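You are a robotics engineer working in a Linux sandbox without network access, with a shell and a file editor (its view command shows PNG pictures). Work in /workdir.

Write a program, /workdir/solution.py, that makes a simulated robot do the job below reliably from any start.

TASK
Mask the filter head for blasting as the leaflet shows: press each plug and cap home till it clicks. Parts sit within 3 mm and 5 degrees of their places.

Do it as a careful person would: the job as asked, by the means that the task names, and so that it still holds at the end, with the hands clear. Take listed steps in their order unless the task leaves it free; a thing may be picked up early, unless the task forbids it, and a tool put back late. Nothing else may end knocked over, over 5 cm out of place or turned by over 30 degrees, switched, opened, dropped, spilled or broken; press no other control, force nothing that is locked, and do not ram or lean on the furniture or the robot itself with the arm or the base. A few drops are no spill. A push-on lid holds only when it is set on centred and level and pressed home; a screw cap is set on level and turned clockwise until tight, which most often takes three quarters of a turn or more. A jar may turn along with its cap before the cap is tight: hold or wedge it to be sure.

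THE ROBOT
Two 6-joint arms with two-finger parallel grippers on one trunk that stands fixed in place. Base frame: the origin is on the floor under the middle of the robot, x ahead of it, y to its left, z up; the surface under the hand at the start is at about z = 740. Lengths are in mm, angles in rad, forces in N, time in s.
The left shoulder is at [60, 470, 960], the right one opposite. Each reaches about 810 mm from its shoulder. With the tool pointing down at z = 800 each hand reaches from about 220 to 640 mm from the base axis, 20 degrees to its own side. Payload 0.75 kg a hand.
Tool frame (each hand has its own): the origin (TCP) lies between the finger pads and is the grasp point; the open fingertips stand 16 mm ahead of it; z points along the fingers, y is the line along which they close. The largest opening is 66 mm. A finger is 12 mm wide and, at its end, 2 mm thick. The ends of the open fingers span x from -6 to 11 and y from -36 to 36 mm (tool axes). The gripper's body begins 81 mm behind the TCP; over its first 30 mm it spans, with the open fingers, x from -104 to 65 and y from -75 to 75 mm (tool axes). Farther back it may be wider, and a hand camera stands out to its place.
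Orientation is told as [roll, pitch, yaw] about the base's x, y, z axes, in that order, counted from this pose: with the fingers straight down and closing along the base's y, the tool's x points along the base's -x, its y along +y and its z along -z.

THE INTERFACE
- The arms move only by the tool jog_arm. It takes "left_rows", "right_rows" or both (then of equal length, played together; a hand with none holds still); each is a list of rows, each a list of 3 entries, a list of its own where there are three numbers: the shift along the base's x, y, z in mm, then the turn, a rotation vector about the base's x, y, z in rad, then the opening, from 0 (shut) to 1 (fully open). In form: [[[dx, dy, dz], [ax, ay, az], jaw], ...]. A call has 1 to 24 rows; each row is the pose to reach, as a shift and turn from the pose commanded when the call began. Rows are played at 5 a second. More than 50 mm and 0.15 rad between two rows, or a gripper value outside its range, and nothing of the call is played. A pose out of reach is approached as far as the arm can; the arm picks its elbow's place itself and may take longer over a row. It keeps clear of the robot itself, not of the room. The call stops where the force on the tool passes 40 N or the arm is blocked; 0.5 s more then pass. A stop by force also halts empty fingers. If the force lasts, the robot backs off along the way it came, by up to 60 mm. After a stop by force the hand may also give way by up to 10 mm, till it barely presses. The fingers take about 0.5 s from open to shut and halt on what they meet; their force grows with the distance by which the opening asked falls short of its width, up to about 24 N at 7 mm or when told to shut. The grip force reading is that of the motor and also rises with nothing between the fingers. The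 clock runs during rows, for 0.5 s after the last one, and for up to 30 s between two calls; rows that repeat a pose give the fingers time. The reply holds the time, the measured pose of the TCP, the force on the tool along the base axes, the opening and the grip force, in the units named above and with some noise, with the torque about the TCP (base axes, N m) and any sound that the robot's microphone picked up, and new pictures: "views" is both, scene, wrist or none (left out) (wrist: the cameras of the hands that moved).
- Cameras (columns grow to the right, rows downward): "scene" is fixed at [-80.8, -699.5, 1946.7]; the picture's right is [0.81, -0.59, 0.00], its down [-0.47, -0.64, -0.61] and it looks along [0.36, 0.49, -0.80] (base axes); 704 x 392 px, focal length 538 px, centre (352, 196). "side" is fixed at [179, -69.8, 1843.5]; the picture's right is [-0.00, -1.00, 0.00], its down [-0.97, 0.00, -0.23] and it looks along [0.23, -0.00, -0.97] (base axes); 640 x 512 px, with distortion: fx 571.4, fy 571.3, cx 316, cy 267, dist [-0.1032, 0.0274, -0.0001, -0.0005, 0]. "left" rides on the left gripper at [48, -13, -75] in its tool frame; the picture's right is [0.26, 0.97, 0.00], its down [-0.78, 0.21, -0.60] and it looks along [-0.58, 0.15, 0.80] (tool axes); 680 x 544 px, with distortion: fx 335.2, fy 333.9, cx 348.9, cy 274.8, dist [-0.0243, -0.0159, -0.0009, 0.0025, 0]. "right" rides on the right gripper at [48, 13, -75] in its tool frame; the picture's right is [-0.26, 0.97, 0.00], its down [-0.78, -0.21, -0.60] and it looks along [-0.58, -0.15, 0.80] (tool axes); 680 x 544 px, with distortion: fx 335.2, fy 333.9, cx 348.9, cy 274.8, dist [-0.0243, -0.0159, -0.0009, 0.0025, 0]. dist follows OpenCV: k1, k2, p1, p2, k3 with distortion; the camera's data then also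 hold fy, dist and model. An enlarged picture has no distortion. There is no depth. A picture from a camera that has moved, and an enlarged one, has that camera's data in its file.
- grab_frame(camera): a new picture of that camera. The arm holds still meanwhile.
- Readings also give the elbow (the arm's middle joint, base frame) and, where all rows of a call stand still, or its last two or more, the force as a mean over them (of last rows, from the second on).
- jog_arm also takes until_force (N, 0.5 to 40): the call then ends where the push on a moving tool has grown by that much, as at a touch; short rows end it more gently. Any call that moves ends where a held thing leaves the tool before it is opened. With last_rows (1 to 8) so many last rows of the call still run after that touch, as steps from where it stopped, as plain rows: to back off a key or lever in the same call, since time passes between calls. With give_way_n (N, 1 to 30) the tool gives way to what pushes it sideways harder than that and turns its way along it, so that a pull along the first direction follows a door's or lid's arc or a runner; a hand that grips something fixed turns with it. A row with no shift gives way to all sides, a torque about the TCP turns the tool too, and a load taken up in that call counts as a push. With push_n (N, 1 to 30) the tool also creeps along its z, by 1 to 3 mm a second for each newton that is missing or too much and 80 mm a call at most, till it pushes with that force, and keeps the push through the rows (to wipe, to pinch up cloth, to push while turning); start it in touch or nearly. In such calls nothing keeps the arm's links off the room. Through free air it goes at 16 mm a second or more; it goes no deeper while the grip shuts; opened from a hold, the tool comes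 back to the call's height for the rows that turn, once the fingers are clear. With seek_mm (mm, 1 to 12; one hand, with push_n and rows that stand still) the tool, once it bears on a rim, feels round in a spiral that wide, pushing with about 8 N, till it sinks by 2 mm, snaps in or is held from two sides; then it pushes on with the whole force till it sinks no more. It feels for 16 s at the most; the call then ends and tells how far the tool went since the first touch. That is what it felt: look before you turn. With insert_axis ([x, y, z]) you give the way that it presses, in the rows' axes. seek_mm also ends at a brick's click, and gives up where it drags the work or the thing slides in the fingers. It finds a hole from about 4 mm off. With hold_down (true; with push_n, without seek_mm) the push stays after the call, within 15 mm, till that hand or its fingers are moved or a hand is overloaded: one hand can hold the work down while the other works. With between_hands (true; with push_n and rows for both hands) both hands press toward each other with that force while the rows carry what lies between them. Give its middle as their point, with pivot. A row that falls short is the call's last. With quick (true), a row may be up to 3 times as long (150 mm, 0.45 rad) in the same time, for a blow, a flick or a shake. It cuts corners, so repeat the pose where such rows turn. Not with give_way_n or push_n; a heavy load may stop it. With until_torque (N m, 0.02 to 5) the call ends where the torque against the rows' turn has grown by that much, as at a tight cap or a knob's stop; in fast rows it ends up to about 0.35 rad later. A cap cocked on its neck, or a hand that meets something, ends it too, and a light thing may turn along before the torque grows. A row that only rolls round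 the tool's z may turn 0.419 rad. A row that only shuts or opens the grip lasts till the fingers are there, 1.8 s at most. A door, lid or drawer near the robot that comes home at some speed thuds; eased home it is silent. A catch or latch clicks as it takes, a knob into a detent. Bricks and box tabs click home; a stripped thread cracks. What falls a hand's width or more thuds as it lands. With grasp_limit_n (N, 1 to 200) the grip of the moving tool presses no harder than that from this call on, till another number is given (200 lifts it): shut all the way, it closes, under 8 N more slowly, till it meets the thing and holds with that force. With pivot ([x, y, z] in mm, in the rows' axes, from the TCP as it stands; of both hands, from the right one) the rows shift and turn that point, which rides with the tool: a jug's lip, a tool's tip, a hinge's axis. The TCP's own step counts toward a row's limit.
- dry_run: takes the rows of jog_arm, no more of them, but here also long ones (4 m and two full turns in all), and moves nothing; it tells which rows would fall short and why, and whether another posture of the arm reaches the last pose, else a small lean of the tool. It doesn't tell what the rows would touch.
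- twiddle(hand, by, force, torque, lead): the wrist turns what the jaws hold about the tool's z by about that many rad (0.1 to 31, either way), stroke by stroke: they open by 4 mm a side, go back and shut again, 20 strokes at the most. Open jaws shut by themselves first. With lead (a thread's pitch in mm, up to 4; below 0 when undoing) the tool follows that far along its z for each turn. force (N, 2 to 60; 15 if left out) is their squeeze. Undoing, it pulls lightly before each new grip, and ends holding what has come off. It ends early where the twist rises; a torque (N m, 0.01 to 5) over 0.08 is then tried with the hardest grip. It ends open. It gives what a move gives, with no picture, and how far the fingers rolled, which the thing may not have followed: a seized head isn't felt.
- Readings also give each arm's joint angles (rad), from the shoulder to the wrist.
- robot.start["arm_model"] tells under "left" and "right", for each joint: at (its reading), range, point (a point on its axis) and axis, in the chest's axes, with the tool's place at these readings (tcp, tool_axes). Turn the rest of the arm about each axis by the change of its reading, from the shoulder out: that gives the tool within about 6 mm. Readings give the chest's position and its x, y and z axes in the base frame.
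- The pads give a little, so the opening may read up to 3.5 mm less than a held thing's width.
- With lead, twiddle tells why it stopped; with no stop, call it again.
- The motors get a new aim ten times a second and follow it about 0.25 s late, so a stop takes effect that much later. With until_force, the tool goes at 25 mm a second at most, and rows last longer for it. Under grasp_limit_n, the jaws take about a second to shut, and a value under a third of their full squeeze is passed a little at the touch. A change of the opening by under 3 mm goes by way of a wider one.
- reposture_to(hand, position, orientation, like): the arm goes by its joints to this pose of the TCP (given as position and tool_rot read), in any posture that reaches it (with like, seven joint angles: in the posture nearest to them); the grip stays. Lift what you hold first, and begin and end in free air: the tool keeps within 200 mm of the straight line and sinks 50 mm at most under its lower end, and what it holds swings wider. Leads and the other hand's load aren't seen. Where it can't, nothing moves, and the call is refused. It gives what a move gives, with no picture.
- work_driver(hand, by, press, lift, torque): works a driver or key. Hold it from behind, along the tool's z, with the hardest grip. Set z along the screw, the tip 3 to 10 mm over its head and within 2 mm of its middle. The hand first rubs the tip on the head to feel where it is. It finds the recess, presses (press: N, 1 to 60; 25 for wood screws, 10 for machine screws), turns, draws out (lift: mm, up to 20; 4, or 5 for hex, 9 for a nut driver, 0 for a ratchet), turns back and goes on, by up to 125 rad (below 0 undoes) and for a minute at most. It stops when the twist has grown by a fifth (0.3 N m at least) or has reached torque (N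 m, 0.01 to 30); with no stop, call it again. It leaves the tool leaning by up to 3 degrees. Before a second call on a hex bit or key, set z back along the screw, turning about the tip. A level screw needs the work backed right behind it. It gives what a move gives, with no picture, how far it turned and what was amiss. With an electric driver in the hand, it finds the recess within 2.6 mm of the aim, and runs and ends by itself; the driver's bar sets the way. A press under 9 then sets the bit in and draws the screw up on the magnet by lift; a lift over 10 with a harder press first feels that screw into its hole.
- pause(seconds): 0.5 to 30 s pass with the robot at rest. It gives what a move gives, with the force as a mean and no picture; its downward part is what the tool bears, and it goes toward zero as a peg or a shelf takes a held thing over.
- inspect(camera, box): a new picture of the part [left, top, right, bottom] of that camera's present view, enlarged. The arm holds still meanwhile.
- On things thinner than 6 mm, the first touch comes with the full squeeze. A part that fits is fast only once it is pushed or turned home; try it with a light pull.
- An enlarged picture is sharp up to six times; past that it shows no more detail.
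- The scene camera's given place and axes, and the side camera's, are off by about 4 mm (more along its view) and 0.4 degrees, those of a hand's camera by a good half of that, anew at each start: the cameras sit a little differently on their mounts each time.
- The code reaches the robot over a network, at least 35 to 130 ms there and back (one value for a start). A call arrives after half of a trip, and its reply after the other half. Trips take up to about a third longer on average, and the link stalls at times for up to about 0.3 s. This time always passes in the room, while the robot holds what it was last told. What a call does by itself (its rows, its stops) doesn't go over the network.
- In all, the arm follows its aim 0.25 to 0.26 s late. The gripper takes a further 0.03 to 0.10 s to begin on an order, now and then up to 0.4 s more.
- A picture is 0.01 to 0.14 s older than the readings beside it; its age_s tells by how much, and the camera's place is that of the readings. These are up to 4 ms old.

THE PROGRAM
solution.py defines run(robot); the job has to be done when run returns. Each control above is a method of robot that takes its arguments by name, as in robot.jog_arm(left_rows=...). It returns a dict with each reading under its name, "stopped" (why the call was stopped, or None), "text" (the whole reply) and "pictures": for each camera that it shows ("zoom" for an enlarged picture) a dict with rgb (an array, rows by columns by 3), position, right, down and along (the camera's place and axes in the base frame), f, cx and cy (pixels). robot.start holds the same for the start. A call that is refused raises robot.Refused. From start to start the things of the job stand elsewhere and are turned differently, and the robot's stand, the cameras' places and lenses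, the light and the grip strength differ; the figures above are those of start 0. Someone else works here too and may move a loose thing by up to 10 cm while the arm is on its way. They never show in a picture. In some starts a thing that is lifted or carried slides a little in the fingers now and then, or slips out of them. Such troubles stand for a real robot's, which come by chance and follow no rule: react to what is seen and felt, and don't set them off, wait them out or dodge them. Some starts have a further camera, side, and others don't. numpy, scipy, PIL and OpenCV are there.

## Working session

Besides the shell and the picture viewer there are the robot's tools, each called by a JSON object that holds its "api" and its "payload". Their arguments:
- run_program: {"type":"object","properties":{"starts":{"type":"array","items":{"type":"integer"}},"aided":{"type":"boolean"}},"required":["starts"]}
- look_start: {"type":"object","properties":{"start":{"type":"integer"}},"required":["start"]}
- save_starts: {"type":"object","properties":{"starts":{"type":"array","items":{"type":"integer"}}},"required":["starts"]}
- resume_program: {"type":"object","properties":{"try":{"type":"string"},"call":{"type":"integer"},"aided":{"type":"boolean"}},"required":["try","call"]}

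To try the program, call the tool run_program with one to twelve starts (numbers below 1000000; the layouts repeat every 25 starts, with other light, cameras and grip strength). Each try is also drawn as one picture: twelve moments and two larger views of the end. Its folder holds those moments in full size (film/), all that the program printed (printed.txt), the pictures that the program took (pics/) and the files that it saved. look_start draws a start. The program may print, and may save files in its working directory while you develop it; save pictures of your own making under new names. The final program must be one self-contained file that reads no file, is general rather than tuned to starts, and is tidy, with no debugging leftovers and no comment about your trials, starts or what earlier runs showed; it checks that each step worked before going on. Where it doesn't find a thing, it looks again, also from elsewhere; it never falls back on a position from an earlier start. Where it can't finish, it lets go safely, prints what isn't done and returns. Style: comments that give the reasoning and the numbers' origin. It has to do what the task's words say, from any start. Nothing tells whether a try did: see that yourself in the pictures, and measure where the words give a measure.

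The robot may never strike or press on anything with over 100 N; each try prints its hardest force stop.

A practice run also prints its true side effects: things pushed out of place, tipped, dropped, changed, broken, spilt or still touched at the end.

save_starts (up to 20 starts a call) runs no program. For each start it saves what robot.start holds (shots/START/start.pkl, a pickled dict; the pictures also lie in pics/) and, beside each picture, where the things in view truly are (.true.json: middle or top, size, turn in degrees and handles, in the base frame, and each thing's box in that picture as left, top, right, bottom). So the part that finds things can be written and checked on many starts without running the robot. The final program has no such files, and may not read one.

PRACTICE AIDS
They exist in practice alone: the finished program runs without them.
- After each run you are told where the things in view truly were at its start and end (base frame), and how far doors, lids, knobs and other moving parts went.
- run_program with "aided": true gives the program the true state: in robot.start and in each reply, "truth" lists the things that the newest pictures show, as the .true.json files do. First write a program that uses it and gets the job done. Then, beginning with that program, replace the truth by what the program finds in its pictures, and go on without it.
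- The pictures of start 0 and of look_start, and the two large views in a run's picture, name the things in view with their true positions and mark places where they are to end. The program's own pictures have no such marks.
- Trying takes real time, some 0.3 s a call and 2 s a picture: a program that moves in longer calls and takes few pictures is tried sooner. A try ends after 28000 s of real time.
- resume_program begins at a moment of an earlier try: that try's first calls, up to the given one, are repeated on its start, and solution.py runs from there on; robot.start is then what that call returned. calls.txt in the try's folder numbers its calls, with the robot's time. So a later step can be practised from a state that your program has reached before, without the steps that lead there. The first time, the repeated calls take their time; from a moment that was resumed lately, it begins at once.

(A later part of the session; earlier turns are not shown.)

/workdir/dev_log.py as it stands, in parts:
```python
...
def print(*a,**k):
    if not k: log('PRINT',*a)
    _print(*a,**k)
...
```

{"api": "run_program", "payload": {"starts": [8704,16112,17038,17964,18890,19816,20742,21668,22594,23520,24446,25372], "aided": false}}

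```text
start 8704: the program ran to its end; ended at 631 s after 376 calls; force stops 0; side effects: none; picture: runs/036_start8704/film.png
truly, at the start (base frame, mm): filter head middle [495.0, -50.0, 761.0], turned -90.0 degrees; yellow spigot cap middle [564.0, -237.0, 750.0], turned -180.0 degrees; blue masking plug middle [596.0, 118.0, 756.0], turned 129.0 degrees; blue masking plug middle [312.0, 119.0, 756.0], turned -116.0 degrees; green masking plug middle [584.0, 247.0, 756.0], turned 2.0 degrees; green masking plug middle [682.0, 375.0, 756.0], turned 70.0 degrees; green masking plug middle [430.0, 411.0, 756.0], turned 143.0 degrees; orange masking plug middle [291.0, 25.0, 756.0], turned 24.0 degrees; orange masking plug middle [336.0, -122.0, 756.0], turned -166.0 degrees; red stud cap middle [309.0, -28.0, 752.0], turned -40.0 degrees; red stud cap middle [331.0, -324.0, 752.0], turned 176.0 degrees; red stud cap middle [574.0, -320.0, 752.0], turned -16.0 degrees; red stud cap middle [353.0, -255.0, 752.0], turned 46.0 degrees; plug block middle [486.0, 231.0, 749.0], turned -90.0 degrees
truly, at the end (base frame, mm): filter head middle [495.0, -50.0, 761.0], turned -90.0 degrees; yellow spigot cap middle [495.0, -50.0, 777.0], turned -165.0 degrees; blue masking plug middle [495.0, 24.0, 781.0], turned 118.0 degrees; blue masking plug middle [495.0, -124.0, 781.0], turned -139.0 degrees; green masking plug middle [553.0, -50.0, 781.0], turned -96.0 degrees; green masking plug middle [549.0, -98.0, 781.0], turned -3.0 degrees; green masking plug middle [549.0, -2.0, 781.0], turned 40.0 degrees; orange masking plug middle [440.0, -20.0, 781.0], turned 6.0 degrees; orange masking plug middle [440.0, -80.0, 781.0], turned -169.0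 degrees; red stud cap middle [553.0, 52.0, 777.0], turned -20.0 degrees; red stud cap middle [553.0, -152.0, 777.0], turned -176.0 degrees; red stud cap middle [437.0, 52.0, 777.0], turned 20.0 degrees; red stud cap middle [437.0, -152.0, 777.0], turned 49.0 degrees; plug block middle [486.0, 231.0, 749.0], turned -90.0 degrees
All plugs and caps are home.

start 16112: the program ran to its end; ended at 600 s after 371 calls; force stops 0; side effects: none; picture: runs/036_start16112/film.png
truly, at the start (base frame, mm): filter head middle [495.0, -50.0, 761.0], turned -90.0 degrees; yellow spigot cap middle [625.0, -30.0, 750.0], turned -25.0 degrees; blue masking plug middle [601.0, 173.0, 756.0], turned 45.0 degrees; blue masking plug middle [417.0, 415.0, 756.0], turned 50.0 degrees; green masking plug middle [652.0, 286.0, 756.0], turned -15.0 degrees; green masking plug middle [342.0, -24.0, 756.0], turned 161.0 degrees; green masking plug middle [295.0, 156.0, 756.0], turned -106.0 degrees; orange masking plug middle [352.0, 99.0, 756.0], turned 151.0 degrees; orange masking plug middle [301.0, 112.0, 756.0], turned -159.0 degrees; red stud cap middle [492.0, -235.0, 752.0], turned -47.0 degrees; red stud cap middle [622.0, -214.0, 752.0], turned -85.0 degrees; red stud cap middle [311.0, -294.0, 752.0], turned -178.0 degrees; red stud cap middle [372.0, -315.0, 752.0], turned 80.0 degrees; plug block middle [486.0, 231.0, 749.0], turned -90.0 degrees
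truly, at the end (base frame, mm): filter head middle [495.0, -50.0, 761.0], turned -90.0 degrees; yellow spigot cap middle [495.0, -50.0, 777.0], turned 13.0 degrees; blue masking plug middle [495.0, -124.0, 781.0], turned 11.0 degrees; blue masking plug middle [495.0, 24.0, 781.0], turned 48.0 degrees; green masking plug middle [549.0, -2.0, 781.0], turned -65.0 degrees; green masking plug middle [549.0, -98.0, 781.0], turned 142.0 degrees; green masking plug middle [553.0, -50.0, 781.0], turned -129.0 degrees; orange masking plug middle [440.0, -20.0, 781.0], turned 138.0 degrees; orange masking plug middle [440.0, -80.0, 781.0], turned 179.0 degrees; red stud cap middle [437.0, 52.0, 777.0], turned -28.0 degrees; red stud cap middle [553.0, 52.0, 777.0], turned -79.0 degrees; red stud cap middle [553.0, -152.0, 777.0], turned -179.0 degrees; red stud cap middle [437.0, -152.0, 777.0], turned 96.0 degrees; plug block middle [486.0, 231.0, 749.0], turned -90.0 degrees
After 2 parts: the blue plug has moved
All plugs and caps are home.

start 17038: the program ran to its end; ended at 612 s after 376 calls; force stops 0; side effects: none; picture: runs/036_start17038/film.png
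truly, at the start (base frame, mm): filter head middle [402.0, -2.0, 761.0], turned 150.0 degrees; yellow spigot cap middle [483.0, -235.0, 750.0], turned -5.0 degrees; blue masking plug middle [397.0, 455.0, 756.0], turned -90.0 degrees; blue masking plug middle [295.0, 226.0, 756.0], turned -9.0 degrees; green masking plug middle [342.0, 347.0, 756.0], turned -169.0 degrees; green masking plug middle [635.0, 225.0, 756.0], turned 6.0 degrees; green masking plug middle [338.0, 169.0, 756.0], turned 21.0 degrees; orange masking plug middle [621.0, 178.0, 756.0], turned -157.0 degrees; orange masking plug middle [681.0, 191.0, 756.0], turned 51.0 degrees; red stud cap middle [530.0, -402.0, 752.0], turned -75.0 degrees; red stud cap middle [322.0, -270.0, 752.0], turned 120.0 degrees; red stud cap middle [566.0, -307.0, 752.0], turned 104.0 degrees; red stud cap middle [469.0, -468.0, 752.0], turned 25.0 degrees; leaflet middle [740.0, -82.0, 873.0], turned -80.0 degrees
truly, at the end (base frame, mm): filter head middle [402.0, -2.0, 761.0], turned 151.0 degrees; yellow spigot cap middle [402.0, -2.0, 777.0], turned 18.0 degrees; blue masking plug middle [338.0, 34.0, 781.0], turned -146.0 degrees; blue masking plug middle [466.0, -39.0, 781.0], turned -54.0 degrees; green masking plug middle [334.0, -26.0, 781.0], turned 166.0 degrees; green masking plug middle [417.0, -73.0, 781.0], turned -28.0 degrees; green masking plug middle [373.0, -53.0, 781.0], turned 14.0 degrees; orange masking plug middle [403.0, 60.0, 781.0], turned 161.0 degrees; orange masking plug middle [455.0, 31.0, 781.0], turned 8.0 degrees; red stud cap middle [342.0, 98.0, 777.0], turned -25.0 degrees; red stud cap middle [462.0, -103.0, 777.0], turned 126.0 degrees; red stud cap middle [519.0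, -2.0, 777.0], turned 121.0 degrees; red stud cap middle [285.0, -3.0, 777.0], turned 81.0 degrees; plug block middle [486.0, 281.0, 749.0], turned -90.0 degrees
All plugs and caps are home.

start 17964: the program ran to its end; ended at 732 s after 429 calls; force stops 0; side effects: none; picture: runs/036_start17964/film.png
truly, at the start (base frame, mm): filter head middle [538.0, -30.0, 761.0], turned -70.0 degrees; yellow spigot cap middle [570.0, -253.0, 750.0], turned -27.0 degrees; blue masking plug middle [708.0, 250.0, 756.0], turned 156.0 degrees; blue masking plug middle [601.0, 201.0, 756.0], turned 116.0 degrees; green masking plug middle [350.0, 216.0, 756.0], turned -57.0 degrees; green masking plug middle [455.0, 254.0, 763.0], turned -90.0 degrees; green masking plug middle [382.0, 88.0, 756.0], turned 47.0 degrees; orange masking plug middle [349.0, -56.0, 756.0], turned 131.0 degrees; orange masking plug middle [396.0, 391.0, 756.0], turned 23.0 degrees; red stud cap middle [410.0, -209.0, 752.0], turned 85.0 degrees; red stud cap middle [630.0, -402.0, 752.0], turned 177.0 degrees; red stud cap middle [597.0, -446.0, 752.0], turned 77.0 degrees; red stud cap middle [432.0, -335.0, 752.0], turned -62.0 degrees; plug block middle [486.0, 231.0, 749.0], turned -90.0 degrees; leaflet middle [783.0, -77.0, 873.0], turned -87.0 degrees
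truly, at the end (base frame, mm): filter head middle [538.0, -30.0, 761.0], turned -70.0 degrees; yellow spigot cap middle [538.0, -30.0, 777.0], turned -7.0 degrees; blue masking plug middle [564.0, -100.0, 781.0], turned 101.0 degrees; blue masking plug middle [512.0, 39.0, 781.0], turned 97.0 degrees; green masking plug middle [592.0, -10.0, 781.0], turned 0.0 degrees; green masking plug middle [572.0, 34.0, 781.0], turned -141.0 degrees; green masking plug middle [605.0, -56.0, 781.0], turned 15.0 degrees; orange masking plug middle [497.0, -77.0, 781.0], turned -137.0 degrees; orange masking plug middle [476.0, -21.0, 781.0], turned 33.0 degrees; red stud cap middle [557.0, 86.0, 777.0], turned 130.0 degrees; red stud cap middle [628.0, -106.0, 777.0], turned -176.0 degrees; red stud cap middle [448.0, 45.0, 777.0], turned 124.0 degrees; red stud cap middle [519.0, -146.0, 777.0], turned -47.0 degrees; plug block middle [485.0, 232.0, 749.0], turned -90.0 degrees
After 7 parts: the orange plug has moved
All plugs and caps are home.

start 18890: the program ran to its end; ended at 563 s after 353 calls; force stops 0; side effects: none; picture: runs/036_start18890/film.png
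truly, at the start (base frame, mm): filter head middle [424.0, 66.0, 761.0], turned 9.0 degrees; yellow spigot cap middle [589.0, -353.0, 750.0], turned -41.0 degrees; blue masking plug middle [464.0, 568.0, 756.0], turned -26.0 degrees; blue masking plug middle [592.0, 155.0, 756.0], turned -1.0 degrees; green masking plug middle [450.0, 194.0, 756.0], turned 70.0 degrees; green masking plug middle [325.0, 346.0, 756.0], turned -96.0 degrees; green masking plug middle [609.0, 214.0, 756.0], turned 98.0 degrees; orange masking plug middle [562.0, 219.0, 756.0], turned -176.0 degrees; orange masking plug middle [381.0, 454.0, 756.0], turned 1.0 degrees; red stud cap middle [601.0, 76.0, 752.0], turned -8.0 degrees; red stud cap middle [490.0, -236.0, 752.0], turned -153.0 degrees; red stud cap middle [441.0, -303.0, 752.0], turned 84.0 degrees; red stud cap middle [508.0, -116.0, 752.0], turned 38.0 degrees; plug block middle [536.0, 382.0, 749.0], turned -90.0 degrees
truly, at the end (base frame, mm): filter head middle [423.0, 66.0, 761.0], turned 9.0 degrees; yellow spigot cap middle [423.0, 66.0, 777.0], turned -1.0 degrees; blue masking plug middle [350.0, 55.0, 781.0], turned -91.0 degrees; blue masking plug middle [496.0, 78.0, 781.0], turned -7.0 degrees; green masking plug middle [414.0, 124.0, 781.0], turned 63.0 degrees; green masking plug middle [368.0, 112.0, 781.0], turned -123.0 degrees; green masking plug middle [462.0, 127.0, 781.0], turned 85.0 degrees; orange masking plug middle [462.0, 17.0, 781.0], turned 165.0 degrees; orange masking plug middle [402.0, 7.0, 781.0], turned -35.0 degrees; red stud cap middle [515.0, 139.0, 777.0], turned -19.0 degrees; red stud cap middle [314.0, 108.0, 777.0], turned -114.0 degrees; red stud cap middle [332.0, -7.0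, 777.0], turned 122.0 degrees; red stud cap middle [533.0, 25.0, 777.0], turned 32.0 degrees; plug block middle [536.0, 382.0, 749.0], turned -90.0 degrees
All plugs and caps are home.

start 19816: the program ran to its end; ended at 677 s after 395 calls; force stops 0; side effects: none; picture: runs/036_start19816/film.png
truly, at the start (base frame, mm): filter head middle [396.0, 172.0, 761.0], turned 5.0 degrees; yellow spigot cap middle [644.0, -134.0, 750.0], turned -27.0 degrees; blue masking plug middle [647.0, 257.0, 756.0], turned -129.0 degrees; blue masking plug middle [403.0, 341.0, 756.0], turned 144.0 degrees; green masking plug middle [544.0, 579.0, 751.0], turned -174.0 degrees; green masking plug middle [678.0, 489.0, 756.0], turned 56.0 degrees; green masking plug middle [425.0, 402.0, 756.0], turned -71.0 degrees; orange masking plug middle [633.0, 442.0, 756.0], turned -26.0 degrees; orange masking plug middle [652.0, 317.0, 756.0], turned 174.0 degrees; red stud cap middle [430.0, 38.0, 752.0], turned 178.0 degrees; red stud cap middle [662.0, 61.0, 752.0], turned 179.0 degrees; red stud cap middle [676.0, 157.0, 752.0], turned 27.0 degrees; red stud cap middle [500.0, -108.0, 752.0], turned 58.0 degrees; plug block middle [536.0, 431.0, 749.0], turned -90.0 degrees
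truly, at the end (base frame, mm): filter head middle [396.0, 172.0, 761.0], turned 5.0 degrees; yellow spigot cap middle [396.0, 172.0, 777.0], turned 28.0 degrees; blue masking plug middle [470.0, 178.0, 781.0], turned -156.0 degrees; blue masking plug middle [322.0, 166.0, 781.0], turned 114.0 degrees; green masking plug middle [391.0, 230.0, 781.0], turned -5.0 degrees; green masking plug middle [439.0, 230.0, 781.0], turned 27.0 degrees; green masking plug middle [344.0, 222.0, 781.0], turned -79.0 degrees; orange masking plug middle [371.0, 115.0, 781.0], turned -78.0 degrees; orange masking plug middle [430.0, 120.0, 781.0], turned 130.0 degrees; red stud cap middle [289.0, 221.0, 777.0], turned -171.0 degrees; red stud cap middle [493.0, 239.0, 777.0], turned 86.0 degrees; red stud cap middle [502.0, 123.0, 777.0], turned 81.0 degrees; red stud cap middle [299.0, 106.0, 777.0], turned 90.0 degrees; plug block middle [536.0, 431.0, 749.0], turned -90.0 degrees
After 1 parts: the blue plug has moved
All plugs and caps are home.

start 20742: the program ran to its end; ended at 557 s after 347 calls; force stops 0; side effects: none; picture: runs/036_start20742/film.png
truly, at the start (base frame, mm): filter head middle [397.0, -32.0, 761.0], turned -56.0 degrees; yellow spigot cap middle [565.0, -225.0, 750.0], turned -126.0 degrees; blue masking plug middle [605.0, 320.0, 756.0], turned -157.0 degrees; blue masking plug middle [604.0, 152.0, 756.0], turned -10.0 degrees; green masking plug middle [566.0, 1.0, 756.0], turned 143.0 degrees; green masking plug middle [279.0, 156.0, 756.0], turned -129.0 degrees; green masking plug middle [376.0, 369.0, 756.0], turned -13.0 degrees; orange masking plug middle [347.0, 223.0, 756.0], turned 76.0 degrees; orange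 masking plug middle [585.0, 262.0, 756.0], turned -57.0 degrees; red stud cap middle [447.0, -458.0, 752.0], turned -160.0 degrees; red stud cap middle [467.0, -315.0, 752.0], turned -22.0 degrees; red stud cap middle [405.0, -244.0, 752.0], turned -30.0 degrees; red stud cap middle [631.0, -106.0, 752.0], turned -129.0 degrees; plug block middle [486.0, 231.0, 749.0], turned -90.0 degrees
truly, at the end (base frame, mm): filter head middle [397.0, -32.0, 761.0], turned -56.0 degrees; yellow spigot cap middle [397.0, -32.0, 777.0], turned -98.0 degrees; blue masking plug middle [356.0, 29.0, 781.0], turned 165.0 degrees; blue masking plug middle [439.0, -93.0, 781.0], turned -42.0 degrees; green masking plug middle [469.0, -41.0, 781.0], turned 134.0 degrees; green masking plug middle [415.0, 38.0, 781.0], turned -143.0 degrees; green masking plug middle [445.0, 1.0, 781.0], turned -31.0 degrees; orange masking plug middle [335.0, -38.0, 781.0], turned 31.0 degrees; orange masking plug middle [369.0, -87.0, 781.0], turned -107.0 degrees; red stud cap middle [502.0, -84.0, 777.0], turned -139.0 degrees; red stud cap middle [406.0, -149.0, 777.0], turned 0.0 degrees; red stud cap middle [292.0, 20.0, 777.0], turned 0.0 degrees; red stud cap middle [388.0, 85.0, 777.0], turned -116.0 degrees; plug block middle [486.0, 231.0, 749.0], turned -90.0 degrees
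All plugs and caps are home.

start 21668: the program ran to its end; ended at 640 s after 388 calls; force stops 0; side effects: none; picture: runs/036_start21668/film.png
truly, at the start (base frame, mm): filter head middle [423.0, 74.0, 761.0], turned -14.0 degrees; yellow spigot cap middle [559.0, -345.0, 750.0], turned 142.0 degrees; blue masking plug middle [626.0, 307.0, 756.0], turned -46.0 degrees; blue masking plug middle [336.0, 353.0, 756.0], turned 24.0 degrees; green masking plug middle [615.0, 387.0, 756.0], turned -125.0 degrees; green masking plug middle [597.0, 161.0, 756.0], turned -93.0 degrees; green masking plug middle [453.0, 239.0, 756.0], turned 26.0 degrees; orange masking plug middle [370.0, 565.0, 756.0], turned 160.0 degrees; orange masking plug middle [283.0, 390.0, 756.0], turned -172.0 degrees; red stud cap middle [321.0, -238.0, 752.0], turned -145.0 degrees; red stud cap middle [367.0, -150.0, 752.0], turned -129.0 degrees; red stud cap middle [417.0, -131.0, 752.0], turned -156.0 degrees; red stud cap middle [465.0, -105.0, 752.0], turned -176.0 degrees; plug block middle [486.0, 382.0, 749.0], turned -90.0 degrees
truly, at the end (base frame, mm): filter head middle [423.0, 73.0, 761.0], turned -14.0 degrees; yellow spigot cap middle [423.0, 73.0, 777.0], turned 161.0 degrees; blue masking plug middle [494.0, 56.0, 781.0], turned -72.0 degrees; blue masking plug middle [351.0, 91.0, 781.0], turned -10.0 degrees; green masking plug middle [436.0, 130.0, 781.0], turned -155.0 degrees; green masking plug middle [482.0, 114.0, 781.0], turned -107.0 degrees; green masking plug middle [389.0, 137.0, 781.0], turned 11.0 degrees; orange masking plug middle [380.0, 27.0, 781.0], turned 172.0 degrees; orange masking plug middle [439.0,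 13.0, 781.0], turned 92.0 degrees; red stud cap middle [310.0, 41.0, 777.0], turned -103.0 degrees; red stud cap middle [535.0, 105.0, 777.0], turned -169.0 degrees; red stud cap middle [337.0, 154.0, 777.0], turned 175.0 degrees; red stud cap middle [508.0, -7.0, 777.0], turned -174.0 degrees; plug block middle [486.0, 382.0, 749.0], turned -90.0 degrees
After 6 parts: the orange plug has moved
All plugs and caps are home.

start 22594: the program ran to its end; ended at 777 s after 458 calls; force stops 0; side effects: none; picture: runs/036_start22594/film.png
truly, at the start (base frame, mm): filter head middle [418.0, -3.0, 761.0], turned 59.0 degrees; yellow spigot cap middle [482.0, -287.0, 750.0], turned 47.0 degrees; blue masking plug middle [331.0, 211.0, 756.0], turned -94.0 degrees; blue masking plug middle [424.0, 177.0, 755.0], turned -78.0 degrees; green masking plug middle [653.0, 258.0, 756.0], turned -6.0 degrees; green masking plug middle [376.0, 273.0, 756.0], turned 113.0 degrees; green masking plug middle [394.0, 198.0, 756.0], turned 111.0 degrees; orange masking plug middle [591.0, 20.0, 756.0], turned 51.0 degrees; orange masking plug middle [423.0, 482.0, 756.0], turned -155.0 degrees; red stud cap middle [581.0, -169.0, 752.0], turned 14.0 degrees; red stud cap middle [486.0, -404.0, 752.0], turned 45.0 degrees; red stud cap middle [623.0, -87.0, 752.0], turned -13.0 degrees; red stud cap middle [594.0, -330.0, 752.0], turned 7.0 degrees; plug block middle [536.0, 282.0, 749.0], turned -90.0 degrees
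truly, at the end (base frame, mm): filter head middle [418.0, -3.0, 761.0], turned 59.0 degrees; yellow spigot cap middle [418.0, -3.0, 777.0], turned 77.0 degrees; blue masking plug middle [456.0, 61.0, 781.0], turned -92.0 degrees; blue masking plug middle [381.0, -67.0, 781.0], turned -172.0 degrees; green masking plug middle [396.0, 66.0, 781.0], turned -50.0 degrees; green masking plug middle [368.0, 27.0, 781.0], turned 110.0 degrees; green masking plug middle [347.0, -17.0, 781.0], turned 90.0 degrees; orange masking plug middle [450.0, -57.0, 781.0], turned 45.0 degrees; orange masking plug middle [481.0, -5.0, 781.0], turned 114.0 degrees; red stud cap middle [420.0, 114.0, 777.0], turned 30.0 degrees; red stud cap middle [416.0, -120.0, 777.0], turned 81.0 degrees; red stud cap middle [520.0, 55.0, 777.0], turned 1.0 degrees; red stud cap middle [316.0, -61.0, 777.0], turned 52.0 degrees; plug block middle [536.0, 282.0, 749.0], turned -90.0 degrees
After 1 parts: the fingers have missed the blue plug
All plugs and caps are home.

start 23520: the program ran to its end; ended at 687 s after 419 calls; force stops 0; side effects: none; picture: runs/036_start23520/film.png
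truly, at the start (base frame, mm): filter head middle [548.0, 67.0, 761.0], turned -94.0 degrees; yellow spigot cap middle [539.0, -217.0, 750.0], turned 1.0 degrees; blue masking plug middle [412.0, 187.0, 756.0], turned -11.0 degrees; blue masking plug middle [295.0, 330.0, 756.0], turned -53.0 degrees; green masking plug middle [267.0, 191.0, 756.0], turned 19.0 degrees; green masking plug middle [412.0, 124.0, 756.0], turned -106.0 degrees; green masking plug middle [357.0, 236.0, 756.0], turned 107.0 degrees; orange masking plug middle [409.0, 75.0, 756.0], turned 9.0 degrees; orange masking plug middle [392.0, 10.0, 756.0], turned 149.0 degrees; red stud cap middle [377.0, -271.0, 752.0], turned -85.0 degrees; red stud cap middle [516.0, -303.0, 752.0], turned -145.0 degrees; red stud cap middle [631.0, -383.0, 752.0], turned 8.0 degrees; red stud cap middle [447.0, -96.0, 752.0], turned -179.0 degrees; plug block middle [486.0, 331.0, 749.0], turned -90.0 degrees
truly, at the end (base frame, mm): filter head middle [548.0, 67.0, 761.0], turned -94.0 degrees; yellow spigot cap middle [548.0, 67.0, 777.0], turned 93.0 degrees; blue masking plug middle [543.0, -6.0, 781.0], turned 33.0 degrees; blue masking plug middle [553.0, 141.0, 781.0], turned -27.0 degrees; green masking plug middle [605.0, 111.0, 781.0], turned 89.0 degrees; green masking plug middle [598.0, 16.0, 781.0], turned -169.0 degrees; green masking plug middle [606.0, 63.0, 781.0], turned 163.0 degrees; orange masking plug middle [491.0, 42.0, 781.0], turned 8.0 degrees; orange masking plug middle [495.0, 101.0, 781.0], turned 158.0 degrees; red stud cap middle [498.0, 173.0, 777.0], turned -33.0 degrees; red stud cap middle [483.0, -30.0, 777.0], turned -111.0 degrees; red stud cap middle [598.0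, -38.0, 777.0], turned 74.0 degrees; red stud cap middle [613.0, 165.0, 777.0], turned -135.0 degrees; plug block middle [486.0, 331.0, 749.0], turned -90.0 degrees
All plugs and caps are home.

start 24446: the program ran to its end; ended at 638 s after 401 calls; force stops 0; side effects: none; picture: runs/036_start24446/film.png
truly, at the start (base frame, mm): filter head middle [541.0, 59.0, 761.0], turned -89.0 degrees; yellow spigot cap middle [511.0, -122.0, 750.0], turned -15.0 degrees; blue masking plug middle [601.0, 239.0, 756.0], turned 13.0 degrees; blue masking plug middle [300.0, 300.0, 756.0], turned -150.0 degrees; green masking plug middle [725.0, 364.0, 756.0], turned 153.0 degrees; green masking plug middle [661.0, 540.0, 756.0], turned 89.0 degrees; green masking plug middle [310.0, 241.0, 756.0], turned -71.0 degrees; orange masking plug middle [432.0, 408.0, 756.0], turned -169.0 degrees; orange masking plug middle [391.0, 102.0, 756.0], turned 157.0 degrees; red stud cap middle [541.0, -215.0, 752.0], turned 52.0 degrees; red stud cap middle [620.0, -103.0, 752.0], turned -84.0 degrees; red stud cap middle [521.0, -304.0, 752.0], turned -19.0 degrees; red stud cap middle [367.0, -234.0, 752.0], turned 146.0 degrees; plug block middle [536.0, 381.0, 749.0], turned -90.0 degrees
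truly, at the end (base frame, mm): filter head middle [541.0, 59.0, 761.0], turned -89.0 degrees; yellow spigot cap middle [541.0, 59.0, 777.0], turned -72.0 degrees; blue masking plug middle [542.0, -15.0, 781.0], turned 12.0 degrees; blue masking plug middle [540.0, 133.0, 781.0], turned -144.0 degrees; green masking plug middle [596.0, 11.0, 781.0], turned 105.0 degrees; green masking plug middle [599.0, 60.0, 781.0], turned 11.0 degrees; green masking plug middle [595.0, 107.0, 781.0], turned -13.0 degrees; orange masking plug middle [486.0, 28.0, 781.0], turned 148.0 degrees; orange masking plug middle [486.0, 88.0, 781.0], turned 163.0 degrees; red stud cap middle [484.0, -44.0, 777.0], turned 70.0 degrees; red stud cap middle [600.0, -42.0, 777.0], turned -80.0 degrees; red stud cap middle [598.0, 162.0, 777.0], turned 54.0 degrees; red stud cap middle [482.0, 160.0, 777.0], turned -170.0 degrees; plug block middle [536.0, 381.0, 749.0], turned -90.0 degrees
All plugs and caps are home.

start 25372: the program ran to its end; ended at 574 s after 360 calls; force stops 0; side effects: none; picture: runs/036_start25372/film.png
truly, at the start (base frame, mm): filter head middle [379.0, 17.0, 761.0], turned -125.0 degrees; yellow spigot cap middle [315.0, -215.0, 750.0], turned -119.0 degrees; blue masking plug middle [583.0, 415.0, 756.0], turned -30.0 degrees; blue masking plug middle [281.0, 222.0, 756.0], turned 50.0 degrees; green masking plug middle [636.0, 283.0, 756.0], turned -43.0 degrees; green masking plug middle [565.0, 33.0, 756.0], turned 33.0 degrees; green masking plug middle [278.0, 298.0, 756.0], turned -92.0 degrees; orange masking plug middle [514.0, 275.0, 763.0], turned -2.0 degrees; orange masking plug middle [589.0, -69.0, 756.0],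 turned 162.0 degrees; red stud cap middle [617.0, -319.0, 752.0], turned -75.0 degrees; red stud cap middle [486.0, -195.0, 752.0], turned 6.0 degrees; red stud cap middle [539.0, -129.0, 752.0], turned 67.0 degrees; red stud cap middle [525.0, -359.0, 752.0], turned 50.0 degrees; plug block middle [486.0, 282.0, 749.0], turned -90.0 degrees; leaflet middle [773.0, 33.0, 873.0], turned -93.0 degrees
truly, at the end (base frame, mm): filter head middle [379.0, 17.0, 761.0], turned -125.0 degrees; yellow spigot cap middle [379.0, 17.0, 777.0], turned -113.0 degrees; blue masking plug middle [422.0, 77.0, 781.0], turned -76.0 degrees; blue masking plug middle [336.0, -43.0, 781.0], turned 29.0 degrees; green masking plug middle [395.0, -53.0, 781.0], turned -86.0 degrees; green masking plug middle [426.0, -17.0, 781.0], turned 32.0 degrees; green masking plug middle [451.0, 25.0, 781.0], turned -140.0 degrees; orange masking plug middle [317.0, 24.0, 781.0], turned -41.0 degrees; orange masking plug middle [351.0, 73.0, 781.0], turned -172.0 degrees; red stud cap middle [485.0, 67.0, 777.0], turned 7.0 degrees; red stud cap middle [367.0, -100.0, 777.0], turned 13.0 degrees; red stud cap middle [391.0, 134.0, 777.0], turned 68.0 degrees; red stud cap middle [273.0, -33.0, 777.0], turned 103.0 degrees; plug block middle [484.0, 282.0, 749.0], turned -90.0 degrees
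All plugs and caps are home.
```

```bash
cd /workdir; python3 - <<'E'
import cv2,numpy as np,glob,os
d='runs/036_start22594/pics/'
f=[x for x in sorted(glob.glob(d+'*.png')) if not os.path.basename(x).startswith('000')]
print([os.path.basename(x) for x in f[:30]])
t=[]
for x in f[10:22]:
    im=cv2.resize(cv2.imread(x),(400,320));cv2.putText(im,os.path.basename(x),(4,18),0,0.6,(0,255,255),2);t.append(im)
cv2.imwrite('v/a.png',np.vstack([np.hstack(t[i:i+4]) for i in range(0,12,4)]))
E
```

```text
['006_scene.png', '007_side.png', '013_right.png', '017_right.png', '020_right.png', '023_zoom.png', '031_zoom.png', '033_right.png', '037_right.png', '053_right.png', '059_left.png', '063_left.png', '066_left.png', '069_left.png', '073_zoom.png', '081_zoom.png', '098_left.png', '102_zoom.png', '118_scene.png', '119_side.png', '124_left.png', '127_zoom.png', '135_zoom.png', '137_left.png', '140_left.png', '151_left.png', '156_right.png', '159_zoom.png', '167_zoom.png', '180_right.png']
```

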